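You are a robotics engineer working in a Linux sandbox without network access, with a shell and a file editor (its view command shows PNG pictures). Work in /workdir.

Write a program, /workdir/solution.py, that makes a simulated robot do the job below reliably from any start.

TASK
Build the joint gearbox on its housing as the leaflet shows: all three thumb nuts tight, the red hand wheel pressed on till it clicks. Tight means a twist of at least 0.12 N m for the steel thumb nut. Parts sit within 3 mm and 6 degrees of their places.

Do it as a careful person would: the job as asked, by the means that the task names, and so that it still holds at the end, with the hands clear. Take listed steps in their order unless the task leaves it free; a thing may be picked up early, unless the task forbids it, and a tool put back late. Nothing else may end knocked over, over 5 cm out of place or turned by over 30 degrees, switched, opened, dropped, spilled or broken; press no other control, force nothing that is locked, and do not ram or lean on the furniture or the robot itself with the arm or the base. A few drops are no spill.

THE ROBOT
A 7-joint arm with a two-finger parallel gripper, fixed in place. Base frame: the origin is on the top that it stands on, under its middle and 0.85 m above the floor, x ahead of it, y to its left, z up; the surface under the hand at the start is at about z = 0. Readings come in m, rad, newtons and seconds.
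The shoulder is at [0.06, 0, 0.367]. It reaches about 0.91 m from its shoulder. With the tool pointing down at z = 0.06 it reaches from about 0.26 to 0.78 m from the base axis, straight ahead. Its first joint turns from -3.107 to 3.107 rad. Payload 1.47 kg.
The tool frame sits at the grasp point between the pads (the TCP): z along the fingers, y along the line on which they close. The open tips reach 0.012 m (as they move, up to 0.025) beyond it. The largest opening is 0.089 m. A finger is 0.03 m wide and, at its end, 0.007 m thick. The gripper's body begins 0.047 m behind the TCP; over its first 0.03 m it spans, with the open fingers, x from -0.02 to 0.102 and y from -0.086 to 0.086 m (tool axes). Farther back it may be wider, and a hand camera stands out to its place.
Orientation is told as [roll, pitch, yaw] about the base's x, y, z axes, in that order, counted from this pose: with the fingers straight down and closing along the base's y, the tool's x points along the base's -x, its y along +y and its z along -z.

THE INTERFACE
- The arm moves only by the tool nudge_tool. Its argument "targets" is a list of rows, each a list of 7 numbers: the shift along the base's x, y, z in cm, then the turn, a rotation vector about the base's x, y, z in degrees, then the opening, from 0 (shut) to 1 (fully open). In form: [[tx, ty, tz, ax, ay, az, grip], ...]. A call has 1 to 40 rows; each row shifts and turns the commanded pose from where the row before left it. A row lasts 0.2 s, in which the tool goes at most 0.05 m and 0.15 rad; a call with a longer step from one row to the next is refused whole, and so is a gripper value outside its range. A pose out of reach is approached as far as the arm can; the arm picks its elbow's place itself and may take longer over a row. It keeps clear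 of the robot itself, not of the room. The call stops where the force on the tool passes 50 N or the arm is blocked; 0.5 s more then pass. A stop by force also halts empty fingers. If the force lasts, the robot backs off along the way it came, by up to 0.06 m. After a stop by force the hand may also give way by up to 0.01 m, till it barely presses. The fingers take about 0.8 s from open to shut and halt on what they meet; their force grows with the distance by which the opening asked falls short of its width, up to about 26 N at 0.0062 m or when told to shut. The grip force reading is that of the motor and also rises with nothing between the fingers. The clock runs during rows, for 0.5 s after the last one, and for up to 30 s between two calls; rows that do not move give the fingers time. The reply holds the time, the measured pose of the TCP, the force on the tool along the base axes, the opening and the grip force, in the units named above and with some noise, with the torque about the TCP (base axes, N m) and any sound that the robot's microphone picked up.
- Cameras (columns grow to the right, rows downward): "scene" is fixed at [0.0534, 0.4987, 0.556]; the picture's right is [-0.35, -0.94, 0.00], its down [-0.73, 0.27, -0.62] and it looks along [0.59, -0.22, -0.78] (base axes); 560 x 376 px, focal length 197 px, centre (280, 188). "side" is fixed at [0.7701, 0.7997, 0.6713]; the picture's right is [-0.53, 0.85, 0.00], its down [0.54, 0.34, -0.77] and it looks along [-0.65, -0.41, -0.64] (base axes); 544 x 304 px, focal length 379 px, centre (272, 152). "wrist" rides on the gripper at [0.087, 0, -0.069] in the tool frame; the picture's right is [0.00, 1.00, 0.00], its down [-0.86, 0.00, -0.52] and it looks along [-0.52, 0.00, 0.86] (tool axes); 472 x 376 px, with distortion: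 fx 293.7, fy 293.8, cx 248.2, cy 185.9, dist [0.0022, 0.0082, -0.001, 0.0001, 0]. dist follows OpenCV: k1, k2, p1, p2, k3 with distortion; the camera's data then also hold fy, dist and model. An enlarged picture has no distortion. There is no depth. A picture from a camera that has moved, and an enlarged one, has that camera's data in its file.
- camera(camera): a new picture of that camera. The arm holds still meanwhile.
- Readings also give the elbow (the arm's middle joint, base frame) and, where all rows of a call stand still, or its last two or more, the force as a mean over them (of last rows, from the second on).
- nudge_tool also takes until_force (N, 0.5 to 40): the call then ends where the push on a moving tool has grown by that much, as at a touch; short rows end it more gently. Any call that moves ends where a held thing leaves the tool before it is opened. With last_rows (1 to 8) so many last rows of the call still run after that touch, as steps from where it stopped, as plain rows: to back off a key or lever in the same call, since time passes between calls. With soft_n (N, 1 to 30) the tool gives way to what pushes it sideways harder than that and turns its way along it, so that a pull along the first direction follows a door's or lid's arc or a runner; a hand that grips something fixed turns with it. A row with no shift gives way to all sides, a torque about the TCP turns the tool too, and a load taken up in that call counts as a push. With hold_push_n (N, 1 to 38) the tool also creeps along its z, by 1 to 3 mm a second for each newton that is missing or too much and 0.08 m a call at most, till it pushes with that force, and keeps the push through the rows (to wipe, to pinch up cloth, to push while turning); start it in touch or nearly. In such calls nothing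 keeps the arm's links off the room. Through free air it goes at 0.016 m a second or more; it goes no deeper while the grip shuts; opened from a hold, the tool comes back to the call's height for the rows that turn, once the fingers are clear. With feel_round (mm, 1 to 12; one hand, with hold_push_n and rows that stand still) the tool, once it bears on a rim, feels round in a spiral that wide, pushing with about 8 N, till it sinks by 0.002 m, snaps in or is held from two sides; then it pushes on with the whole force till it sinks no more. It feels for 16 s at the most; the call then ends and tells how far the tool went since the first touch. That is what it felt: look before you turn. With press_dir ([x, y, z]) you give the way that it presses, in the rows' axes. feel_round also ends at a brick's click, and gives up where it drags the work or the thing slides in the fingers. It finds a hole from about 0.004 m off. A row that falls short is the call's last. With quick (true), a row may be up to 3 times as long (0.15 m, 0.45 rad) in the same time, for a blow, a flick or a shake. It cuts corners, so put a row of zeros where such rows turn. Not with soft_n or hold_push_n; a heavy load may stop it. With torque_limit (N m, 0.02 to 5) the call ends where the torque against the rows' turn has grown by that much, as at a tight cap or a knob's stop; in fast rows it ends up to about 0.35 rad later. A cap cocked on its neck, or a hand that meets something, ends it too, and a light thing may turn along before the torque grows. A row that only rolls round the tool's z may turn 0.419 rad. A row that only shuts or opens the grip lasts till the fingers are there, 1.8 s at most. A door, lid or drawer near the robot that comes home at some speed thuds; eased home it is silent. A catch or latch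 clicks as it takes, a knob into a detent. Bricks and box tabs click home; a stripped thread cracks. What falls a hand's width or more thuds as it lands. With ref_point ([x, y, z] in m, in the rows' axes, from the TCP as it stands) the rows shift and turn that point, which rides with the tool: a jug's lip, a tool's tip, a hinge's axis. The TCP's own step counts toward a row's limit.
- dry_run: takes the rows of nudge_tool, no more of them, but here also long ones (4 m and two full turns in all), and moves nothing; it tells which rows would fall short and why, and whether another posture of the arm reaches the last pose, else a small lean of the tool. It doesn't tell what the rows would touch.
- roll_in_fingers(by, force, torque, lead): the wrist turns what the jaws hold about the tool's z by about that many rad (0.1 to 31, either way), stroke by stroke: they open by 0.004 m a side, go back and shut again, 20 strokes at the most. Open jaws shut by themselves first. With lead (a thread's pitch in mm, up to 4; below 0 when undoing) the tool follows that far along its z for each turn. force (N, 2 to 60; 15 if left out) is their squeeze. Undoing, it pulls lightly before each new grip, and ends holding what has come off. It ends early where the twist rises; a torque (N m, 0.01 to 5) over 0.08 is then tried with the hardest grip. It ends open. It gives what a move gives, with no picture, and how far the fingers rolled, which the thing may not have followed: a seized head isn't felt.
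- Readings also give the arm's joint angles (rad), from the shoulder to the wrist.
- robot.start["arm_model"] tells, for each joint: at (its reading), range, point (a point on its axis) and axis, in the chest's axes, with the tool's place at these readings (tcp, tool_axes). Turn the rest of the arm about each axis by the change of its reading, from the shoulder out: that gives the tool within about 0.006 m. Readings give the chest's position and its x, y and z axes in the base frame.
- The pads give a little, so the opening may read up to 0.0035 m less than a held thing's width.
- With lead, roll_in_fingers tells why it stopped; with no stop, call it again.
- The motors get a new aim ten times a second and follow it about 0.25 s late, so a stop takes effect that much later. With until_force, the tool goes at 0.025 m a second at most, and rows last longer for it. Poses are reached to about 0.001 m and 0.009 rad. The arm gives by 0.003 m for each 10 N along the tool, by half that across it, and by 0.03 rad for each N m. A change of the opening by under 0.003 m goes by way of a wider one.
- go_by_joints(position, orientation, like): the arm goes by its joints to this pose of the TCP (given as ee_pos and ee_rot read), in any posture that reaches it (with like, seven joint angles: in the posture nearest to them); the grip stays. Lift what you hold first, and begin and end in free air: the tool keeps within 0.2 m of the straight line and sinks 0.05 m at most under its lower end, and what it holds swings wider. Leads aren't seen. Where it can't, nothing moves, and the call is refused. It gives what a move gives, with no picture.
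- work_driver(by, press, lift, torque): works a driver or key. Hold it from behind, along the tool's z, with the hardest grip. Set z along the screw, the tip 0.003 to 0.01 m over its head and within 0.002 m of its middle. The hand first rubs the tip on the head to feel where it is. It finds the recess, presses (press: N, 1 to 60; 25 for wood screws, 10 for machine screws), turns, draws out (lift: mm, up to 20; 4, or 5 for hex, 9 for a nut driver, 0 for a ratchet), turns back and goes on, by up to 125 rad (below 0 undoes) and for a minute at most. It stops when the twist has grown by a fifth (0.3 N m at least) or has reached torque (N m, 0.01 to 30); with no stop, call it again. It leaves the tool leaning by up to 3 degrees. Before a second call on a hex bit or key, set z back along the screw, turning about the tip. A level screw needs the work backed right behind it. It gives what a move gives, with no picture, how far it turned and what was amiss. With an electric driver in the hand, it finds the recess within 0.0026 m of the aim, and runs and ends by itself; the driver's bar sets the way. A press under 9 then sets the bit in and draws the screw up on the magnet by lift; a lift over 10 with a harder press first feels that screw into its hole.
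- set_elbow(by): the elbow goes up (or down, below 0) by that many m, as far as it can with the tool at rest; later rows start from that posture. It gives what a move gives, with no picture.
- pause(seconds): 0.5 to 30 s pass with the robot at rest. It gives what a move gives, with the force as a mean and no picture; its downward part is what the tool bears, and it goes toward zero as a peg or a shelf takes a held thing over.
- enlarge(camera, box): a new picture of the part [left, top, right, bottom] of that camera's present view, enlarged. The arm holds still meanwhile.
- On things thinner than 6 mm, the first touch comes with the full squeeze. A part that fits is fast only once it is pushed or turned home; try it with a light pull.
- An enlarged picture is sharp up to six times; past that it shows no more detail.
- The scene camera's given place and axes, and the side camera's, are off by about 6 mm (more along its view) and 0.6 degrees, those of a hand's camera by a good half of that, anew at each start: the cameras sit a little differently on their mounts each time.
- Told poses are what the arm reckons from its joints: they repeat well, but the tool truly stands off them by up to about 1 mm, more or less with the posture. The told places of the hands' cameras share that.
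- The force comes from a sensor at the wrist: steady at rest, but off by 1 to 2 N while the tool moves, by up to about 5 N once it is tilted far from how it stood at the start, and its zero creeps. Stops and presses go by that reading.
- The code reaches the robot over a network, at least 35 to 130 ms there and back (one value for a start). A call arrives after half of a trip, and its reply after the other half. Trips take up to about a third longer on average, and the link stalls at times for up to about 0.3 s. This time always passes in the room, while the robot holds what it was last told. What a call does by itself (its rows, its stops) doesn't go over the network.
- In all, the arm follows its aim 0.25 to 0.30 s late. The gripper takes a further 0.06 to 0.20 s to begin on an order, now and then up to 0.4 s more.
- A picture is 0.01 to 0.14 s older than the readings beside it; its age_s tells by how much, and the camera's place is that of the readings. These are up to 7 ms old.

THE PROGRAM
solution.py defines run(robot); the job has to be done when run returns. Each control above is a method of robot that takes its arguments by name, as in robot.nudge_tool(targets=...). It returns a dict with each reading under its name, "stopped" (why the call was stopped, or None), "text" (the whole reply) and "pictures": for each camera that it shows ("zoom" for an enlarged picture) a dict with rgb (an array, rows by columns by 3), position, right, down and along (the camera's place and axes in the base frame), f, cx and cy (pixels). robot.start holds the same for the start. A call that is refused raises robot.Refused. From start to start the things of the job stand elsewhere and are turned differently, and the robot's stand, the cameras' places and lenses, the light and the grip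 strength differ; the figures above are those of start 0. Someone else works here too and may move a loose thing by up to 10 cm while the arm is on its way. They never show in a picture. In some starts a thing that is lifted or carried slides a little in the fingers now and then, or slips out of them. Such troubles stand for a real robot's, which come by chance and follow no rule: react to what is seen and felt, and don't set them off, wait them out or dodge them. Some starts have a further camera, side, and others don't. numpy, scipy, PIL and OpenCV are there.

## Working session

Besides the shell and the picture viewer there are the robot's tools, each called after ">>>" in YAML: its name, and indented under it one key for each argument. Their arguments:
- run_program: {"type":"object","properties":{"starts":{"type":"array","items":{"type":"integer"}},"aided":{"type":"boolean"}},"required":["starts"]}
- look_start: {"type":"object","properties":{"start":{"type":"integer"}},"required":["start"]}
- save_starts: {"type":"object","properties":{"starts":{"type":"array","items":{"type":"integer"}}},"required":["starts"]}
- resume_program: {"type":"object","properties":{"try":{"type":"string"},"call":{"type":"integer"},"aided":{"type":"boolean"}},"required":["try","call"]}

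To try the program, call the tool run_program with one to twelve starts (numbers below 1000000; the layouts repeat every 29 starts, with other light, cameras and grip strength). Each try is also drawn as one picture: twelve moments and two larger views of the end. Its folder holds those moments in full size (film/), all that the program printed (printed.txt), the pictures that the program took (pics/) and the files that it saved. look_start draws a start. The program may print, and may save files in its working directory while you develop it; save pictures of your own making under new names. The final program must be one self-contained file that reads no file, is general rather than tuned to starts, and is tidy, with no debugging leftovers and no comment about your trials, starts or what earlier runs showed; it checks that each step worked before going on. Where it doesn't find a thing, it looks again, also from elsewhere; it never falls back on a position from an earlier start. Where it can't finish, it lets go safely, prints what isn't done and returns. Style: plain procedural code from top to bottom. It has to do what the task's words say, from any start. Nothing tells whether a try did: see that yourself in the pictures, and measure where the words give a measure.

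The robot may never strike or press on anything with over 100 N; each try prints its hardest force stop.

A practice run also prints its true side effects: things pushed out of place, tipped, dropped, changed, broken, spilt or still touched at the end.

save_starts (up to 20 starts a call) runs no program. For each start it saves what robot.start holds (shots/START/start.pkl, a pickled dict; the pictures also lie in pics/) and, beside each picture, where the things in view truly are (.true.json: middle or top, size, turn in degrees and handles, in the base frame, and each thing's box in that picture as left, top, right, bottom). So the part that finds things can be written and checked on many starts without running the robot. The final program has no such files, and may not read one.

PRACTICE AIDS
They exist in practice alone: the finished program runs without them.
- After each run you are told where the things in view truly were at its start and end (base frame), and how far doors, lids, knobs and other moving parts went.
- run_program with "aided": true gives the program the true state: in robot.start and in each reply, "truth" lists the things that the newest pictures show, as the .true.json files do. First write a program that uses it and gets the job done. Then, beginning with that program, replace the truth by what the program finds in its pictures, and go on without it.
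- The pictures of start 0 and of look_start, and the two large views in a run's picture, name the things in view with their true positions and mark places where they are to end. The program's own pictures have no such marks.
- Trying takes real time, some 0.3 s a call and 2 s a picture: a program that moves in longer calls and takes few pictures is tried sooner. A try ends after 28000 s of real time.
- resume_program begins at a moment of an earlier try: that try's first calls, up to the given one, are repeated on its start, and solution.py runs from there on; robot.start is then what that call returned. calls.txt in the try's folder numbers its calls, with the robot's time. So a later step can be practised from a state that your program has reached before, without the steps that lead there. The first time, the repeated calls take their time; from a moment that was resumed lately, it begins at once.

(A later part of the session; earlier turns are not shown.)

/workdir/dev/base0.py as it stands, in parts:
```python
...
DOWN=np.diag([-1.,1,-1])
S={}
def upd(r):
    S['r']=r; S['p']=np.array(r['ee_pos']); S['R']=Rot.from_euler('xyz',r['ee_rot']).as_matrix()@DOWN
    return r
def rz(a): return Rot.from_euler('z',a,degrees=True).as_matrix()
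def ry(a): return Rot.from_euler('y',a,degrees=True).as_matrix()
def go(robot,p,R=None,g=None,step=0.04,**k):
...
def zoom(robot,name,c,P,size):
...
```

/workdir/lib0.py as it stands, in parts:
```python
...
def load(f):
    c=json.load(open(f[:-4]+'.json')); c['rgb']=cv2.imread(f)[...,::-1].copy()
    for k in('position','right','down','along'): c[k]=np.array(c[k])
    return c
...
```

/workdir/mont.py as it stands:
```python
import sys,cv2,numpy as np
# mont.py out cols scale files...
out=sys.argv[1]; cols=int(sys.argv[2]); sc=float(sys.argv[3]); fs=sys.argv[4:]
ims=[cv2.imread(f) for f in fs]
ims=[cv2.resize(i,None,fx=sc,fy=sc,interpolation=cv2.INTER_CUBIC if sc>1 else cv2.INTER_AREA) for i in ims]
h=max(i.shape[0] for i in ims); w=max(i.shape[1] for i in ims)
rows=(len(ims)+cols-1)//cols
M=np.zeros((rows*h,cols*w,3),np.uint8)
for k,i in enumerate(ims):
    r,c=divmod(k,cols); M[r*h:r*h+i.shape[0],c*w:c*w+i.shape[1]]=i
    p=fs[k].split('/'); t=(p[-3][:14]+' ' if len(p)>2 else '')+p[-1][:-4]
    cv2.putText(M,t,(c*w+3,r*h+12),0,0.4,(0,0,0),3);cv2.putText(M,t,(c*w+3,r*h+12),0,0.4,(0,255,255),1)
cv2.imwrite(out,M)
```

View /tmp/m.png

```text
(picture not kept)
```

```bash
cd /workdir; ls . dev runs; cat dev/base0.py > solution.py; cat >> solution.py <<'E'
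def run(robot):
    upd(robot.start)
    sc=robot.start['pictures']['scene']; sd=robot.start['pictures']['side']
    # leaflet
    for P in ([0.50,0.42,0.13],):
        R=rz(10)@ry(-25)@DOWN
        go(robot,[0.33,0.40,0.24],R)
        c=robot.camera(camera='wrist')['pictures']['wrist']
        for v in (70,160,260):
            for u in (90,190,290,390):
                robot.enlarge(camera='wrist',box=[u-70,v-56,u+70,v+56])
    # gripper
    go(robot,[0.28,0.47,0.25],rz(20)@DOWN)
    for i in range(3):
        r=upd(robot.nudge_tool(targets=[[0,0,0,0,0,0,1]])); print(r['ee_pos'],r['ee_rot'])
    for i in range(3): go(robot,[0.28,0.47,0.25],rz(20)@DOWN)
    for i in range(4):
        r=upd(robot.nudge_tool(targets=[[0.02,0,0,0,0,0,1]])); print(r['ee_pos'],r['ee_rot'])
    for g in (1,0.75,0.5,0.3,0.15,0):
        r=upd(robot.nudge_tool(targets=[[0,0,0,0,0,0,g]])); print(g,r['text'])
        c=robot.camera(camera='wrist')['pictures']['wrist']
        print({k:v for k,v in c.items() if k!='rgb'})
        zoom(robot,'side',sd,S['p']+[0,0,0.04],0.2)
    zoom(robot,'side',sd,S['p']+[0,0,0.14],0.45)
    go(robot,[0.28,0.47,0.25],rz(110)@DOWN)
    zoom(robot,'side',sd,S['p']+[0,0,0.04],0.2)
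    zoom(robot,'side',sd,S['p']+[0,0,0.14],0.45)
E
```

```text
.:
dev
lib0.py
mont.py
pics
runs
shots
solution.py
start0

dev:
base0.py

runs:
003_start0
004_start0
```

>>> run_program:
  starts: [0]

```text
start 0: the program ran to its end; ended at 22 s after 47 calls; force stops 0; side effects: none; picture: runs/005_start0/film.png
truly, at the start (base frame, m): red cam shaft middle [0.388, 0.296, 0.045], turned -44.0 degrees; ball bearing middle [0.283, 0.294, 0.024], turned 93.0 degrees; brass roller middle [0.121, 0.697, 0.01], turned -115.0 degrees; brass roller middle [0.345, 0.567, 0.028], turned -163.0 degrees; brass roller middle [0.087, 0.552, 0.01], turned -173.0 degrees; brass roller middle [0.237, 0.543, 0.028], turned 63.0 degrees; brass roller middle [0.115, 0.652, 0.01], turned 97.0 degrees; brass roller middle [0.169, 0.355, 0.028], turned -169.0 degrees; brass roller middle [0.16, 0.713, 0.028], turned 23.0 degrees; brass roller middle [0.132, 0.416, 0.01], turned 150.0 degrees; brass roller middle [0.378, 0.492, 0.028], turned -43.0 degrees; blue lobed disc middle [0.197, 0.265, 0.028], turned -70.0 degrees; cover ring middle [0.32, 0.175, 0.03], turned -90.0 degrees; yellow output flange middle [0.195, 0.155, 0.037], turned -90.0 degrees; steel thumb nut middle [0.318, 0.737, 0.01], turned 0.0 degrees; steel thumb nut middle [0.21, 0.656, 0.025], turned -165.0 degrees
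truly, at the end (base frame, m): red cam shaft middle [0.388, 0.296, 0.045], turned -44.0 degrees; ball bearing middle [0.283, 0.294, 0.024], turned 93.0 degrees; brass roller middle [0.121, 0.697, 0.01], turned -115.0 degrees; brass roller middle [0.345, 0.567, 0.028], turned -163.0 degrees; brass roller middle [0.087, 0.552, 0.01], turned -173.0 degrees; brass roller middle [0.237, 0.543, 0.028], turned 63.0 degrees; brass roller middle [0.115, 0.652, 0.01], turned 97.0 degrees; brass roller middle [0.169, 0.355, 0.028], turned -169.0 degrees; brass roller middle [0.16, 0.713, 0.028], turned 23.0 degrees; brass roller middle [0.132, 0.416, 0.01], turned 150.0 degrees; brass roller middle [0.378, 0.492, 0.028], turned -43.0 degrees; blue lobed disc middle [0.197, 0.265, 0.028], turned -70.0 degrees; cover ring middle [0.32, 0.175, 0.03], turned -90.0 degrees; yellow output flange middle [0.195, 0.155, 0.037], turned -90.0 degrees; steel thumb nut middle [0.318, 0.737, 0.01], turned 0.0 degrees; steel thumb nut middle [0.21, 0.656, 0.025], turned -165.0 degrees
.0], [0.0, 0.0, 1.0]]
{'position': array([0.1994, 0.4397, 0.3184]), 'right': array([-0.3418,  0.9398, -0.002 ]), 'down': array([0.8035, 0.2933, 0.5182]), 'along': array([ 0.4876,  0.1754, -0.8553]), 'f': 293.7, 'cx': 248.2, 'cy': 185.9, 'fy': 293.8, 'dist': array([ 0.0022,  0.0082, -0.001 ,  0.0001,  0.    ]), 'model': 'radial', 'age_s': 0.067}
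zoom [162.  53. 357. 161.] 0.4s {'f': 1060.8, 'cx': 306.7, 'cy': 278.2}
0.15 clock: 17.3
ee_pos: [0.2809, 0.4694, 0.2487]
ee_rot: [-0.001, -0.002, 0.349]
ft_force: [-0.2, 0.1, 0.6]
mean force: [-0.03, -0.06, 0.38]
torque: [-0.01, -0.03, 0.0]
grip_width: 0.0129
grip_force: 0.1
joint angles: [0.709, 0.272, 0.454, 1.963, -0.15, 0.939, -2.253]
elbow: [0.139, 0.0981, 0.6369]
joints allow a turn about the tool's z of: [5.411, -0.873]
chest position: [-0.0001, -0.0001, 0.367]
chest axes: [[1.0, 0.0, 0.0], [0.0, 1.0, 0.0], [0.0, 0.0, 1.0]]
{'position': array([0.1995, 0.4397, 0.3183]), 'right': array([-0.3417,  0.9399, -0.002 ]), 'down': array([0.8035, 0.2932, 0.5182]), 'along': array([ 0.4876,  0.1754, -0.8553]), 'f': 293.7, 'cx': 248.2, 'cy': 185.9, 'fy': 293.8, 'dist': array([ 0.0022,  0.0082, -0.001 ,  0.0001,  0.    ]), 'model': 'radial', 'age_s': 0.075}
zoom [162.  53. 357. 161.] 0.4s {'f': 1061.2, 'cx': 306.6, 'cy': 278.2}
0 clock: 18.4
ee_pos: [0.2809, 0.4694, 0.2487]
ee_rot: [-0.001, -0.002, 0.349]
ft_force: [-0.2, 0.1, 0.4]
mean force: [-0.02, 0.01, 0.43]
torque: [-0.01, -0.03, 0.0]
grip_width: 0.0
grip_force: 20.9
joint angles: [0.709, 0.272, 0.454, 1.963, -0.15, 0.937, -2.253]
elbow: [0.139, 0.0981, 0.6369]
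joints allow a turn about the tool's z of: [5.411, -0.873]
chest position: [-0.0001, -0.0001, 0.367]
chest axes: [[1.0, 0.0, 0.0], [0.0, 1.0, 0.0], [0.0, 0.0, 1.0]]
{'position': array([0.1995, 0.4397, 0.3183]), 'right': array([-0.3417,  0.9399, -0.002 ]), 'down': array([0.8035, 0.2932, 0.5182]), 'along': array([ 0.4876,  0.1754, -0.8553]), 'f': 293.7, 'cx': 248.2, 'cy': 185.9, 'fy': 293.8, 'dist': array([ 0.0022,  0.0082, -0.001 ,  0.0001,  0.    ]), 'model': 'radial', 'age_s': 0.085}
zoom [162.  53. 357. 161.] 0.4s {'f': 1061.2, 'cx': 306.6, 'cy': 278.2}
refused -78.09016357067188 is not a number from 0 to 304
go [0.28 0.47 0.25] 12 rows 2.4s clock 21.8 [0.2804, 0.4699, 0.2506] [-0.001, -0.003, 1.85] [0.0, -0.1, 0.4] 0.0888 None [] [0.063, 1.571, 1.899, 1.854, -1.478, 1.883, -3.06]
zoom [163.  52. 357. 160.] 1.0s {'f': 1059.2, 'cx': 305.5, 'cy': 280.5}
refused -79.42314022852122 is not a number from 0 to 304
```

```bash
cd /workdir; grep -E '^(go|\[|grip_w)' runs/005_start0/printed.txt; Z=(runs/005_start0/pics/*zoom.png); python3 - <<'E'
import cv2,glob
for i,f in enumerate(sorted(glob.glob('runs/005_start0/pics/*zoom.png'))[:12]):
    cv2.imwrite(f'/tmp/l{11-i:02d}.png',cv2.imread(f)[::-1,::-1])
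E
python3 mont.py /tmp/m.png 4 1 /tmp/l??.png; python3 mont.py /tmp/m2.png 3 1 ${Z[@]:12} $(ls runs/005_start0/pics/*wrist.png | sed -n '3p;7p')
```

```text
go [0.33 0.4  0.24] 6 rows 1.6s clock 1.8 [0.3298, 0.4012, 0.2403] [0.002, -0.435, 0.178] [0.6, -0.3, 0.6] 0.0888 None [] [0.719, 0.033, 0.346, 2.363, -0.675, 0.565, -1.712]
go [0.28 0.47 0.25] 4 rows 0.9s clock 3.8 [0.2798, 0.4687, 0.2501] [-0.004, 0.0, 0.351] [0.1, -0.1, 0.2] 0.0888 None [] [0.709, 0.267, 0.456, 1.965, -0.147, 0.942, -2.255]
[0.2802, 0.4685, 0.2501] [-0.002, -0.002, 0.349]
[0.2802, 0.4685, 0.2501] [-0.002, -0.002, 0.349]
[0.2802, 0.4685, 0.2501] [-0.002, -0.002, 0.349]
go [0.28 0.47 0.25] 1 rows 0.7s clock 6.9 [0.2803, 0.4707, 0.2501] [-0.002, -0.002, 0.349] [0.0, 0.0, 0.1] 0.0888 None [] [0.712, 0.272, 0.454, 1.958, -0.15, 0.942, -2.251]
go [0.28 0.47 0.25] 1 rows 0.7s clock 7.7 [0.2799, 0.4698, 0.2504] [0.003, 0.005, 0.349] [0.1, -0.1, 0.3] 0.0888 None [] [0.705, 0.271, 0.457, 1.963, -0.138, 0.941, -2.26]
go [0.28 0.47 0.25] 1 rows 0.7s clock 8.5 [0.2797, 0.4698, 0.249] [-0.001, -0.002, 0.349] [0.1, 0.0, 0.4] 0.0888 None [] [0.71, 0.271, 0.454, 1.965, -0.15, 0.939, -2.251]
[0.2796, 0.4699, 0.2491] [-0.001, -0.002, 0.349]
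[0.2796, 0.4699, 0.2491] [-0.001, -0.002, 0.349]
[0.2796, 0.4699, 0.2491] [-0.001, -0.002, 0.349]
[0.2809, 0.4694, 0.2489] [-0.001, -0.002, 0.349]
grip_width: 0.0888
grip_width: 0.0667
grip_width: 0.0449
grip_width: 0.0267
grip_width: 0.0129
grip_width: 0.0
go [0.28 0.47 0.25] 12 rows 2.4s clock 21.8 [0.2804, 0.4699, 0.2506] [-0.001, -0.003, 1.85] [0.0, -0.1, 0.4] 0.0888 None [] [0.063, 1.571, 1.899, 1.854, -1.478, 1.883, -3.06]
```

View /tmp/m.png

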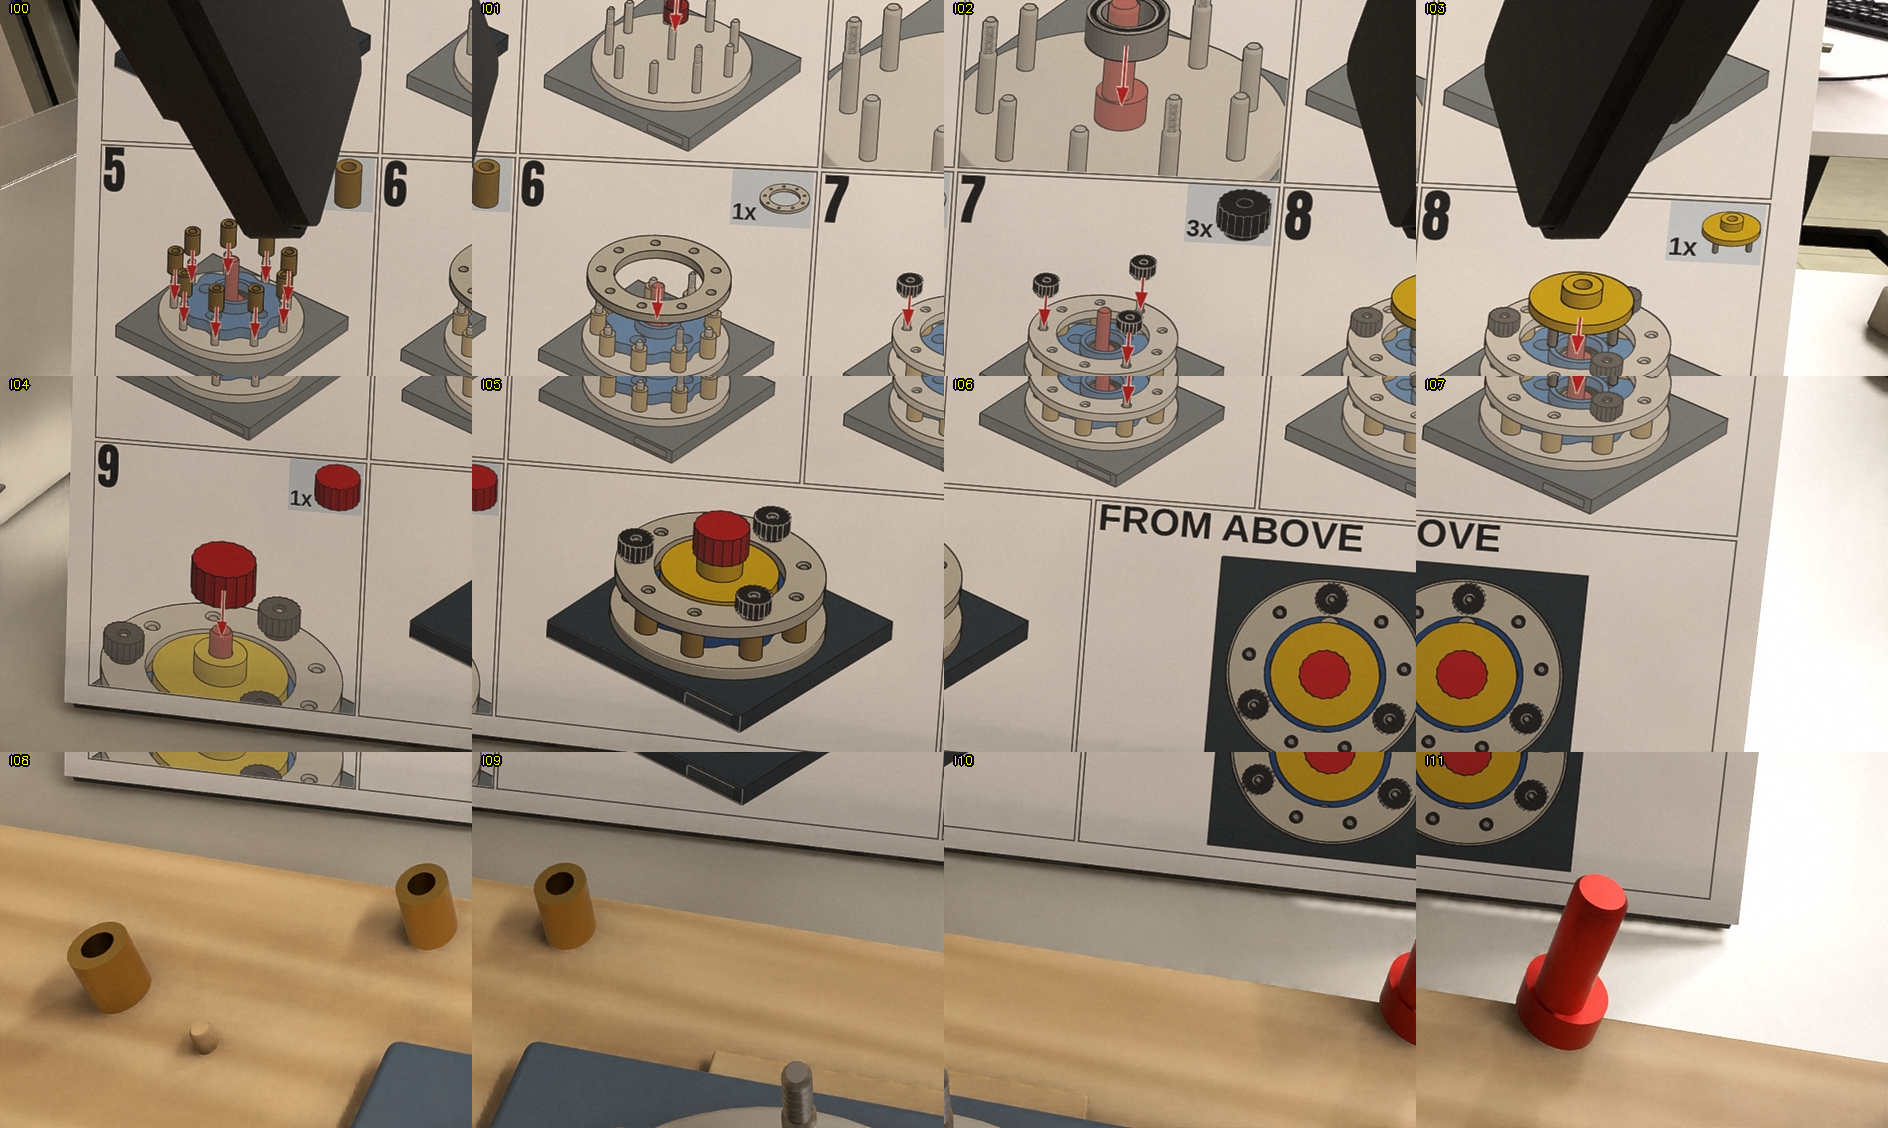

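View /tmp/m2.png

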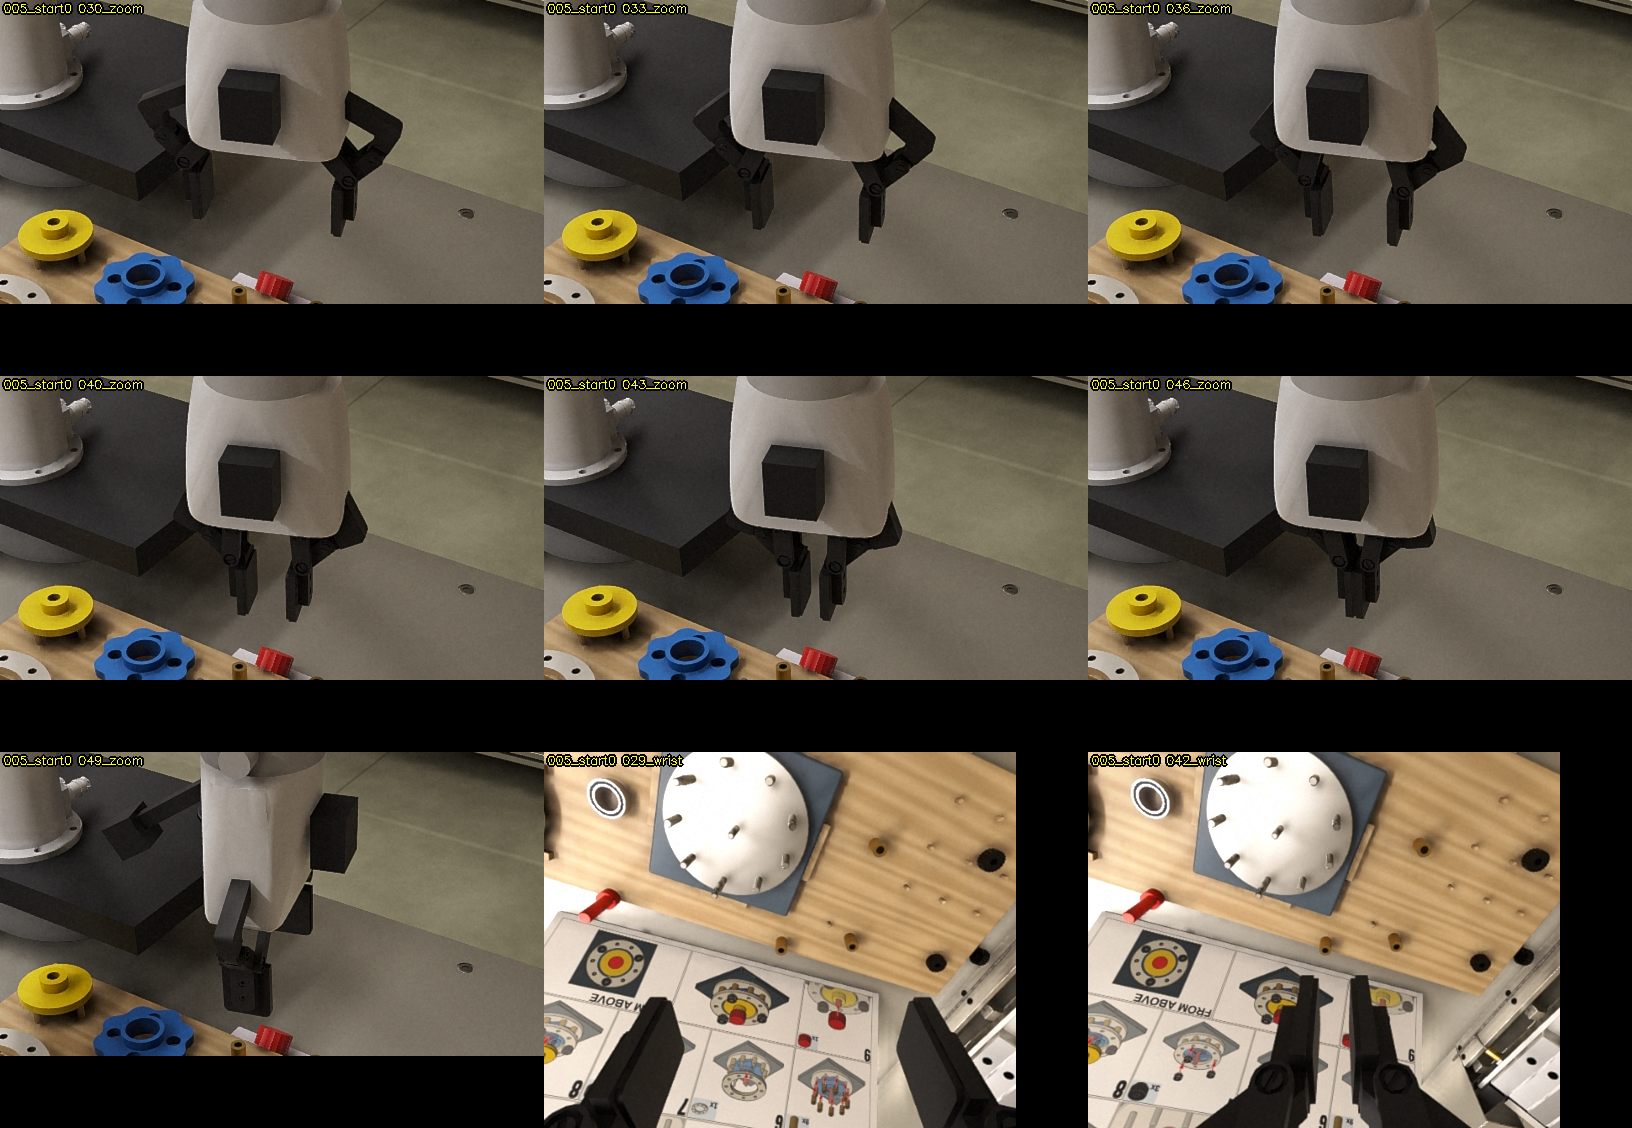

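```bash
cd /workdir; cat dev/base0.py > solution.py; cat >> solution.py <<'E'
def run(robot):
    upd(robot.start)
    t0=time.time()
    log=[]
    p=S['p'].copy(); R=S['R'].copy()
    def mv(d,w=(0,0,0),n=1,extra=0,g=1,**k):
        nonlocal p,R
        d=np.array(d,float); w=np.array(w,float)
        r=upd(robot.nudge_tool(targets=[[*(d/n*100),*np.degrees(w/n),g]]*n+[[0,0,0,0,0,0,g]]*extra,**k))
        p=p+d; R=Rot.from_rotvec(w).as_matrix()@R
        log.append((p.copy(),R.copy(),S['p'].copy(),S['R'].copy(),r['joint angles'],r['clock'],r['ft_force']))
        return r
    mv(np.array([0.25,0.50,0.25])-p,(0,0,-0.5),10)
    for g in (1,0.3):
        r=mv((0,0,0),g=g)
        for b in ([[70,225,170,305],[40,290,140,370],[330,225,430,305],[350,290,450,370]] if g==1 else [[160,210,260,290],[240,210,340,290]]):
            robot.enlarge(camera='wrist',box=b)
    mv((0,0,0))
    for i in range(15): mv((0.0002,0,0))
    for i in range(10): mv((-0.0002,0,0))
    for i in range(10): mv((0,0,-0.0005))
    rng=np.random.default_rng(0)
    for i in range(6):
        d=rng.normal(size=3)*0.01
        mv(d); mv(-d,extra=3*(i%2))
    for i in range(4):
        mv((0,0,-0.005),until_force=5)
    pickle.dump(log,open('log%d.pkl'%int(robot.start['ee_pos'][0]*1e4),'wb'))
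    print(t0,time.time())
E
```

```text
(no output)
```

>>> run_program:
  starts: [0,2,4]

```text
start 0: the program ran to its end; ended at 49 s after 61 calls; force stops 0; side effects: none; picture: runs/006_start0/film.png
truly, at the start (base frame, m): red cam shaft middle [0.388, 0.296, 0.045], turned -44.0 degrees; ball bearing middle [0.283, 0.294, 0.024], turned 93.0 degrees; brass roller middle [0.121, 0.697, 0.01], turned -115.0 degrees; brass roller middle [0.345, 0.567, 0.028], turned -163.0 degrees; brass roller middle [0.087, 0.552, 0.01], turned -173.0 degrees; brass roller middle [0.237, 0.543, 0.028], turned 63.0 degrees; brass roller middle [0.115, 0.652, 0.01], turned 97.0 degrees; brass roller middle [0.169, 0.355, 0.028], turned -169.0 degrees; brass roller middle [0.16, 0.713, 0.028], turned 23.0 degrees; brass roller middle [0.132, 0.416, 0.01], turned 150.0 degrees; brass roller middle [0.378, 0.492, 0.028], turned -43.0 degrees; blue lobed disc middle [0.197, 0.265, 0.028], turned -70.0 degrees; cover ring middle [0.32, 0.175, 0.03], turned -90.0 degrees; yellow output flange middle [0.195, 0.155, 0.037], turned -90.0 degrees; steel thumb nut middle [0.318, 0.737, 0.01], turned 0.0 degrees; steel thumb nut middle [0.21, 0.656, 0.025], turned -165.0 degrees
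truly, at the end (base frame, m): red cam shaft middle [0.388, 0.296, 0.045], turned -44.0 degrees; ball bearing middle [0.283, 0.294, 0.024], turned 93.0 degrees; brass roller middle [0.121, 0.697, 0.01], turned -115.0 degrees; brass roller middle [0.345, 0.567, 0.028], turned -163.0 degrees; brass roller middle [0.087, 0.552, 0.01], turned -173.0 degrees; brass roller middle [0.237, 0.543, 0.028], turned 63.0 degrees; brass roller middle [0.115, 0.652, 0.01], turned 97.0 degrees; brass roller middle [0.169, 0.355, 0.028], turned -169.0 degrees; brass roller middle [0.16, 0.713, 0.028], turned 23.0 degrees; brass roller middle [0.132, 0.416, 0.01], turned 150.0 degrees; brass roller middle [0.378, 0.492, 0.028], turned -43.0 degrees; blue lobed disc middle [0.197, 0.265, 0.028], turned -70.0 degrees; cover ring middle [0.32, 0.175, 0.03], turned -90.0 degrees; yellow output flange middle [0.195, 0.155, 0.037], turned -90.0 degrees; steel thumb nut middle [0.318, 0.737, 0.01], turned 0.0 degrees; steel thumb nut middle [0.21, 0.656, 0.025], turned -165.0 degrees
1798036426.6361299 1798036474.8749201

start 2: the program ran to its end; ended at 52 s after 61 calls; force stops 0; side effects: none; picture: runs/006_start2/film.png
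truly, at the start (base frame, m): red cam shaft middle [0.231, 0.563, 0.045], turned -149.0 degrees; ball bearing middle [0.38, 0.517, 0.024], turned 153.0 degrees; brass roller middle [0.119, 0.674, 0.01], turned -153.0 degrees; brass roller middle [0.097, 0.59, 0.01], turned -172.0 degrees; brass roller middle [0.103, 0.38, 0.01], turned 99.0 degrees; brass roller middle [0.129, 0.597, 0.01], turned -25.0 degrees; brass roller middle [0.163, 0.769, 0.01], turned -18.0 degrees; brass roller middle [0.131, 0.452, 0.01], turned -23.0 degrees; brass roller middle [0.078, 0.56, 0.01], turned -128.0 degrees; brass roller middle [0.328, 0.731, 0.01], turned -69.0 degrees; brass roller middle [0.275, 0.522, 0.028], turned -103.0 degrees; blue lobed disc middle [0.197, 0.265, 0.028], turned -70.0 degrees; cover ring middle [0.32, 0.175, 0.03], turned -90.0 degrees; yellow output flange middle [0.195, 0.155, 0.037], turned -90.0 degrees; steel thumb nut middle [0.311, 0.673, 0.025], turned 158.0 degrees; steel thumb nut middle [0.363, 0.731, 0.007], turned 25.0 degrees
truly, at the end (base frame, m): red cam shaft middle [0.231, 0.563, 0.045], turned -149.0 degrees; ball bearing middle [0.38, 0.517, 0.024], turned 153.0 degrees; brass roller middle [0.119, 0.674, 0.01], turned -153.0 degrees; brass roller middle [0.097, 0.59, 0.01], turned -172.0 degrees; brass roller middle [0.103, 0.38, 0.01], turned 99.0 degrees; brass roller middle [0.129, 0.597, 0.01], turned -25.0 degrees; brass roller middle [0.163, 0.769, 0.01], turned -18.0 degrees; brass roller middle [0.131, 0.452, 0.01], turned -23.0 degrees; brass roller middle [0.078, 0.56, 0.01], turned -128.0 degrees; brass roller middle [0.328, 0.731, 0.01], turned -69.0 degrees; brass roller middle [0.275, 0.522, 0.028],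 turned -103.0 degrees; blue lobed disc middle [0.197, 0.265, 0.028], turned -70.0 degrees; cover ring middle [0.32, 0.175, 0.03], turned -90.0 degrees; yellow output flange middle [0.195, 0.155, 0.037], turned -90.0 degrees; steel thumb nut middle [0.311, 0.673, 0.025], turned 158.0 degrees; steel thumb nut middle [0.363, 0.731, 0.007], turned 25.0 degrees
1798036425.2465475 1798036475.6367083

start 4: the program ran to its end; ended at 54 s after 61 calls; force stops 0; side effects: none; picture: runs/006_start4/film.png
truly, at the start (base frame, m): red cam shaft middle [0.424, 0.453, 0.009], turned 87.0 degrees; ball bearing middle [0.357, 0.187, 0.024], turned -113.0 degrees; brass roller middle [0.107, 0.65, 0.01], turned 44.0 degrees; brass roller middle [0.126, 0.433, 0.007], turned 89.0 degrees; brass roller middle [0.152, 0.341, 0.028], turned 1.0 degrees; brass roller middle [0.148, 0.493, 0.028], turned -15.0 degrees; brass roller middle [0.182, 0.405, 0.028], turned -84.0 degrees; brass roller middle [0.252, 0.454, 0.028], turned 14.0 degrees; brass roller middle [0.178, 0.634, 0.007], turned -164.0 degrees; brass roller middle [0.328, 0.637, 0.01], turned 58.0 degrees; brass roller middle [0.281, 0.639, 0.01], turned -133.0 degrees; blue lobed disc middle [0.197, 0.165, 0.028], turned -70.0 degrees; cover ring middle [0.32, 0.075, 0.03], turned -90.0 degrees; yellow output flange middle [0.195, 0.055, 0.037], turned -90.0 degrees; steel thumb nut middle [0.428, 0.557, 0.007], turned -154.0 degrees; steel thumb nut middle [0.3, 0.575, 0.025], turned -172.0 degrees
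truly, at the end (base frame, m): red cam shaft middle [0.424, 0.453, 0.009], turned 87.0 degrees; ball bearing middle [0.357, 0.187, 0.024], turned -113.0 degrees; brass roller middle [0.107, 0.65, 0.01], turned 44.0 degrees; brass roller middle [0.126, 0.433, 0.007], turned 89.0 degrees; brass roller middle [0.152, 0.341, 0.028], turned 1.0 degrees; brass roller middle [0.148, 0.493, 0.028], turned -15.0 degrees; brass roller middle [0.182, 0.405, 0.028], turned -84.0 degrees; brass roller middle [0.252, 0.454, 0.028], turned 14.0 degrees; brass roller middle [0.178, 0.634, 0.007], turned -164.0 degrees; brass roller middle [0.328, 0.637, 0.01], turned 58.0 degrees; brass roller middle [0.281, 0.639, 0.01], turned -133.0 degrees; blue lobed disc middle [0.197, 0.165, 0.028], turned -70.0 degrees; cover ring middle [0.32, 0.075, 0.03], turned -90.0 degrees; yellow output flange middle [0.195, 0.055, 0.037], turned -90.0 degrees; steel thumb nut middle [0.428, 0.557, 0.007], turned -154.0 degrees; steel thumb nut middle [0.3, 0.575, 0.025], turned -172.0 degrees
1798036426.8416107 1798036477.858944
```

```bash
cd /workdir; ls runs/006_start0; python3 - <<'E'
import pickle,glob,numpy as np
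from scipy.spatial.transform import Rotation as Rot
np.set_printoptions(suppress=True,linewidth=200)
for s in (0,2,4):
    L=pickle.load(open(glob.glob(f'runs/006_start{s}/log*.pkl')[0],'rb'))
    p0=L[0][0]
    E=np.array([np.r_[(l[2]-l[0])*1e3,Rot.from_matrix(l[3]@l[1].T).as_rotvec()*1e3] for l in L])
    print(E.mean(0).round(2),E.std(0).round(2))
    if s==0:
      for l,e in zip(L,E):
        print(((l[0]-p0)*1e3).round(1),((l[2]-p0)*1e3).round(1),e[3:].round(0),((np.array(l[4])-L[0][4])*1e3).round(0).astype(int),l[5])
E
python3 mont.py /tmp/m.png 6 0.65 runs/006_start*/pics/*zoom.png
```

```text
calls.txt
film
film.png
log4164.pkl
pics
printed.txt
solution.py
[ 0.15  0.18  0.14  1.46 -0.82  4.64] [0.38 0.3  0.28 0.95 0.5  0.77]
[0. 0. 0.] [-0.2  1.   0.3] [-0. -1.  3.] [0 0 0 0 0 0 0] 2.6
[0. 0. 0.] [-0.1  0.5  0.3] [ 2. -1.  5.] [-2 -4  1  5  4 -5 -4] 3.4
[0. 0. 0.] [0.  0.5 0.3] [ 2. -1.  5.] [-2 -4  1  5  4 -5 -4] 5.0
[0. 0. 0.] [0.  0.5 0.2] [ 2. -1.  5.] [-2 -4  1  5  4 -5 -4] 6.8
[0.2 0.  0. ] [0.9 0.  0.2] [ 2. -1.  5.] [-4 -4  0  5  4 -5 -7] 7.6
[0.4 0.  0. ] [0.8 0.1 0.2] [ 2. -1.  5.] [-4 -4  0  5  4 -5 -7] 8.4
[0.6 0.  0. ] [0.8 0.1 0.2] [ 2. -1.  5.] [-4 -4  0  5  4 -5 -7] 9.2
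[0.8 0.  0. ] [0.8 0.1 0.2] [ 2. -1.  5.] [-4 -4  0  5  4 -5 -7] 10.0
[1. 0. 0.] [0.8 0.1 0.2] [ 2. -1.  5.] [-4 -4  0  5  4 -5 -7] 10.8
[1.2 0.  0. ] [0.8 0.1 0.2] [ 2. -1.  5.] [-4 -4  0  5  4 -5 -7] 11.6
[1.4 0.  0. ] [ 1.7 -0.3  0.1] [ 2. -1.  5.] [-5 -4  0  5  4 -5 -9] 12.3
[1.6 0.  0. ] [ 1.5 -0.3  0.2] [ 2. -1.  5.] [-5 -4  0  5  4 -5 -9] 13.1
[1.8 0.  0. ] [ 1.6 -0.3  0.2] [ 2. -1.  5.] [-5 -4  0  5  4 -5 -9] 13.9
[2. 0. 0.] [ 1.5 -0.3  0.2] [ 2. -1.  5.] [-5 -4  0  5  4 -5 -9] 14.7
[2.2 0.  0. ] [ 2.1  0.6 -0.1] [ 2. -1.  5.] [-4  0  0  0  2 -4 -7] 15.5
[2.4 0.  0. ] [3.3 0.4 0.1] [ 2. -1.  5.] [ -5   0   0   2   2  -4 -11] 16.3
[2.6 0.  0. ] [3.1 0.4 0. ] [ 2. -1.  5.] [-5  0  0  2  2 -4 -9] 17.1
[2.8 0.  0. ] [3.2 0.4 0. ] [ 2. -1.  5.] [-5  0  0  2  2 -4 -9] 17.9
[3. 0. 0.] [3.2 0.4 0. ] [ 2. -1.  5.] [-5  0  0  2  2 -4 -9] 18.6
[2.8 0.  0. ] [3.2 0.4 0.1] [ 2. -1.  5.] [-5  0  0  2  2 -4 -9] 19.4
[2.6 0.  0. ] [3.2 0.4 0.1] [ 2. -1.  5.] [-5  0  0  2  2 -4 -9] 20.2
[2.4 0.  0. ] [3.2 0.4 0. ] [ 2. -1.  5.] [-5  0  0  2  2 -4 -9] 21.0
[2.2 0.  0. ] [3.2 0.4 0. ] [ 2. -1.  5.] [-5  0  0  2  2 -4 -9] 21.8
[2. 0. 0.] [ 2.1  0.6 -0.1] [ 2. -1.  5.] [-4  0  0  2  2 -4 -7] 22.6
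[1.8 0.  0. ] [ 2.2  0.6 -0.1] [ 2. -1.  5.] [-4  0  0  2  2 -4 -7] 23.4
[1.6 0.  0. ] [ 2.2  0.6 -0.1] [ 2. -1.  5.] [-4  0  0  2  2 -4 -7] 24.2
[1.4 0.  0. ] [ 2.3  0.6 -0.1] [ 2. -1.  5.] [-4  0  0  2  2 -4 -7] 24.9
[1.2 0.  0. ] [ 1.7 -0.3 -0.2] [ 2. -1.  5.] [-5 -4  0  5  4 -5 -9] 25.7
[1. 0. 0.] [ 0.7  0.1 -0.1] [ 2. -1.  5.] [-4 -4  1  5  2 -5 -6] 26.5
[ 1.   0.  -0.5] [ 0.8  0.  -0.1] [ 2. -1.  5.] [-4 -4  1  5  2 -5 -6] 27.3
[ 1.  0. -1.] [ 0.8  0.  -0.1] [ 2. -1.  5.] [-4 -4  1  5  2 -5 -6] 28.1
[ 1.   0.  -1.5] [ 0.8 -0.2 -1.4] [ 2. -1.  5.] [-4 -2  1  7  2 -9 -6] 28.9
[ 1.  0. -2.] [ 0.9 -0.2 -1.3] [ 2. -1.  5.] [-4 -2  1  7  2 -9 -6] 29.7
[ 1.   0.  -2.5] [ 0.8 -0.1 -2.7] [ 2. -1.  5.] [ -4   0   1   9   2 -11  -6] 30.5
[ 1.  0. -3.] [ 0.9 -0.1 -2.5] [ 2. -1.  5.] [ -4   0   1   9   2 -11  -6] 31.2
[ 1.   0.  -3.5] [ 0.8  0.1 -3.5] [ 2. -1.  5.] [ -4   1   0  11   0 -14  -6] 32.0
[ 1.  0. -4.] [ 0.9  0.1 -3.3] [ 2. -1.  5.] [ -4   1   0   9   0 -14  -6] 32.8
[ 1.   0.  -4.5] [ 0.9  0.  -4.2] [ 2. -1.  5.] [ -4   3   0  11   0 -16  -4] 33.6
[ 1.  0. -5.] [ 0.9  0.  -4. ] [ 2. -1.  5.] [ -4   3   0  11   0 -16  -4] 34.4
[ 2.3 -1.3  1.4] [ 2.9 -1.3  1.3] [ 2. -1.  5.] [ -9  -7   1   7   5  -4 -13] 35.2
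[ 1.  0. -5.] [ 1.   0.8 -4.8] [ 2. -1.  5.] [ -4   7   1   9  -2 -16  -4] 36.0
[ 2.  -5.4 -1.4] [ 2.8 -5.  -1.6] [ 4. -2.  5.] [-14 -14   3  26   5 -16 -14] 36.8
[ 1.  0. -5.] [ 1.4  0.3 -4.7] [ 2. -1.  5.] [ -5   3   3  11  -2 -18  -4] 38.2
[ 14.    9.5 -12. ] [ 14.4   9.5 -12. ] [-0. -0.  5.] [ -9  59  -6 -45 -17 -12 -13] 38.9
[ 1.  0. -5.] [ 1.1 -0.1 -5.2] [ 4. -2.  5.] [ -9   5   7  12  -3 -19  -2] 39.7
[-11.7  -6.2  -4.6] [-11.8  -6.1  -4. ] [ 4. -2.  5.] [ -5 -28  17  56   5 -30  12] 40.5
[ 1.  0. -5.] [ 1.7 -0.2 -4.7] [-0. -0.  3.] [-12   7   8   9  -5 -14   0] 41.9
[-22.3  -2.2 -17.5] [-22.2  -2.1 -17.5] [-0. -0.  3.] [ 10  -6  24  67 -10 -58  45] 42.9
[ 1.  0. -5.] [ 0.7  0.  -5.1] [-2.  1.  3.] [-18   7  15   9  -7 -12   1] 43.6
[-6.3 -5.4 -8.2] [-5.6 -5.2 -7.9] [-0. -0.  3.] [-16 -13  19  46  -3 -31   8] 44.4
[ 1.  0. -5.] [ 0.8 -0.2 -5. ] [-0. -0.  3.] [-19   7  17  11  -7 -14   3] 45.8
[  1.   0. -10.] [  1.    0.2 -10.2] [-0. -0.  3.] [-18  15  15  14 -12 -26   5] 46.6
[  1.   0. -15.] [  1.    0.2 -14.7] [-0. -0.  3.] [-18  21  15  19 -16 -37   8] 47.4
[  1.   0. -20.] [  1.    0.3 -20.5] [-0. -0.  3.] [-16  29  14  25 -19 -51  10] 48.2
[  1.   0. -25.] [  1.    0.4 -24.9] [-0. -0.  3.] [-16  36  14  30 -23 -61  14] 49.0
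[ 0.23 -0.18 -0.52 -3.61 -0.4   2.2 ] [0.32 0.34 0.3  0.26 0.44 0.55]
[ 0.01  0.29  0.39 -2.13 -4.37  1.22] [0.33 0.29 0.25 0.49 0.45 0.97]
```

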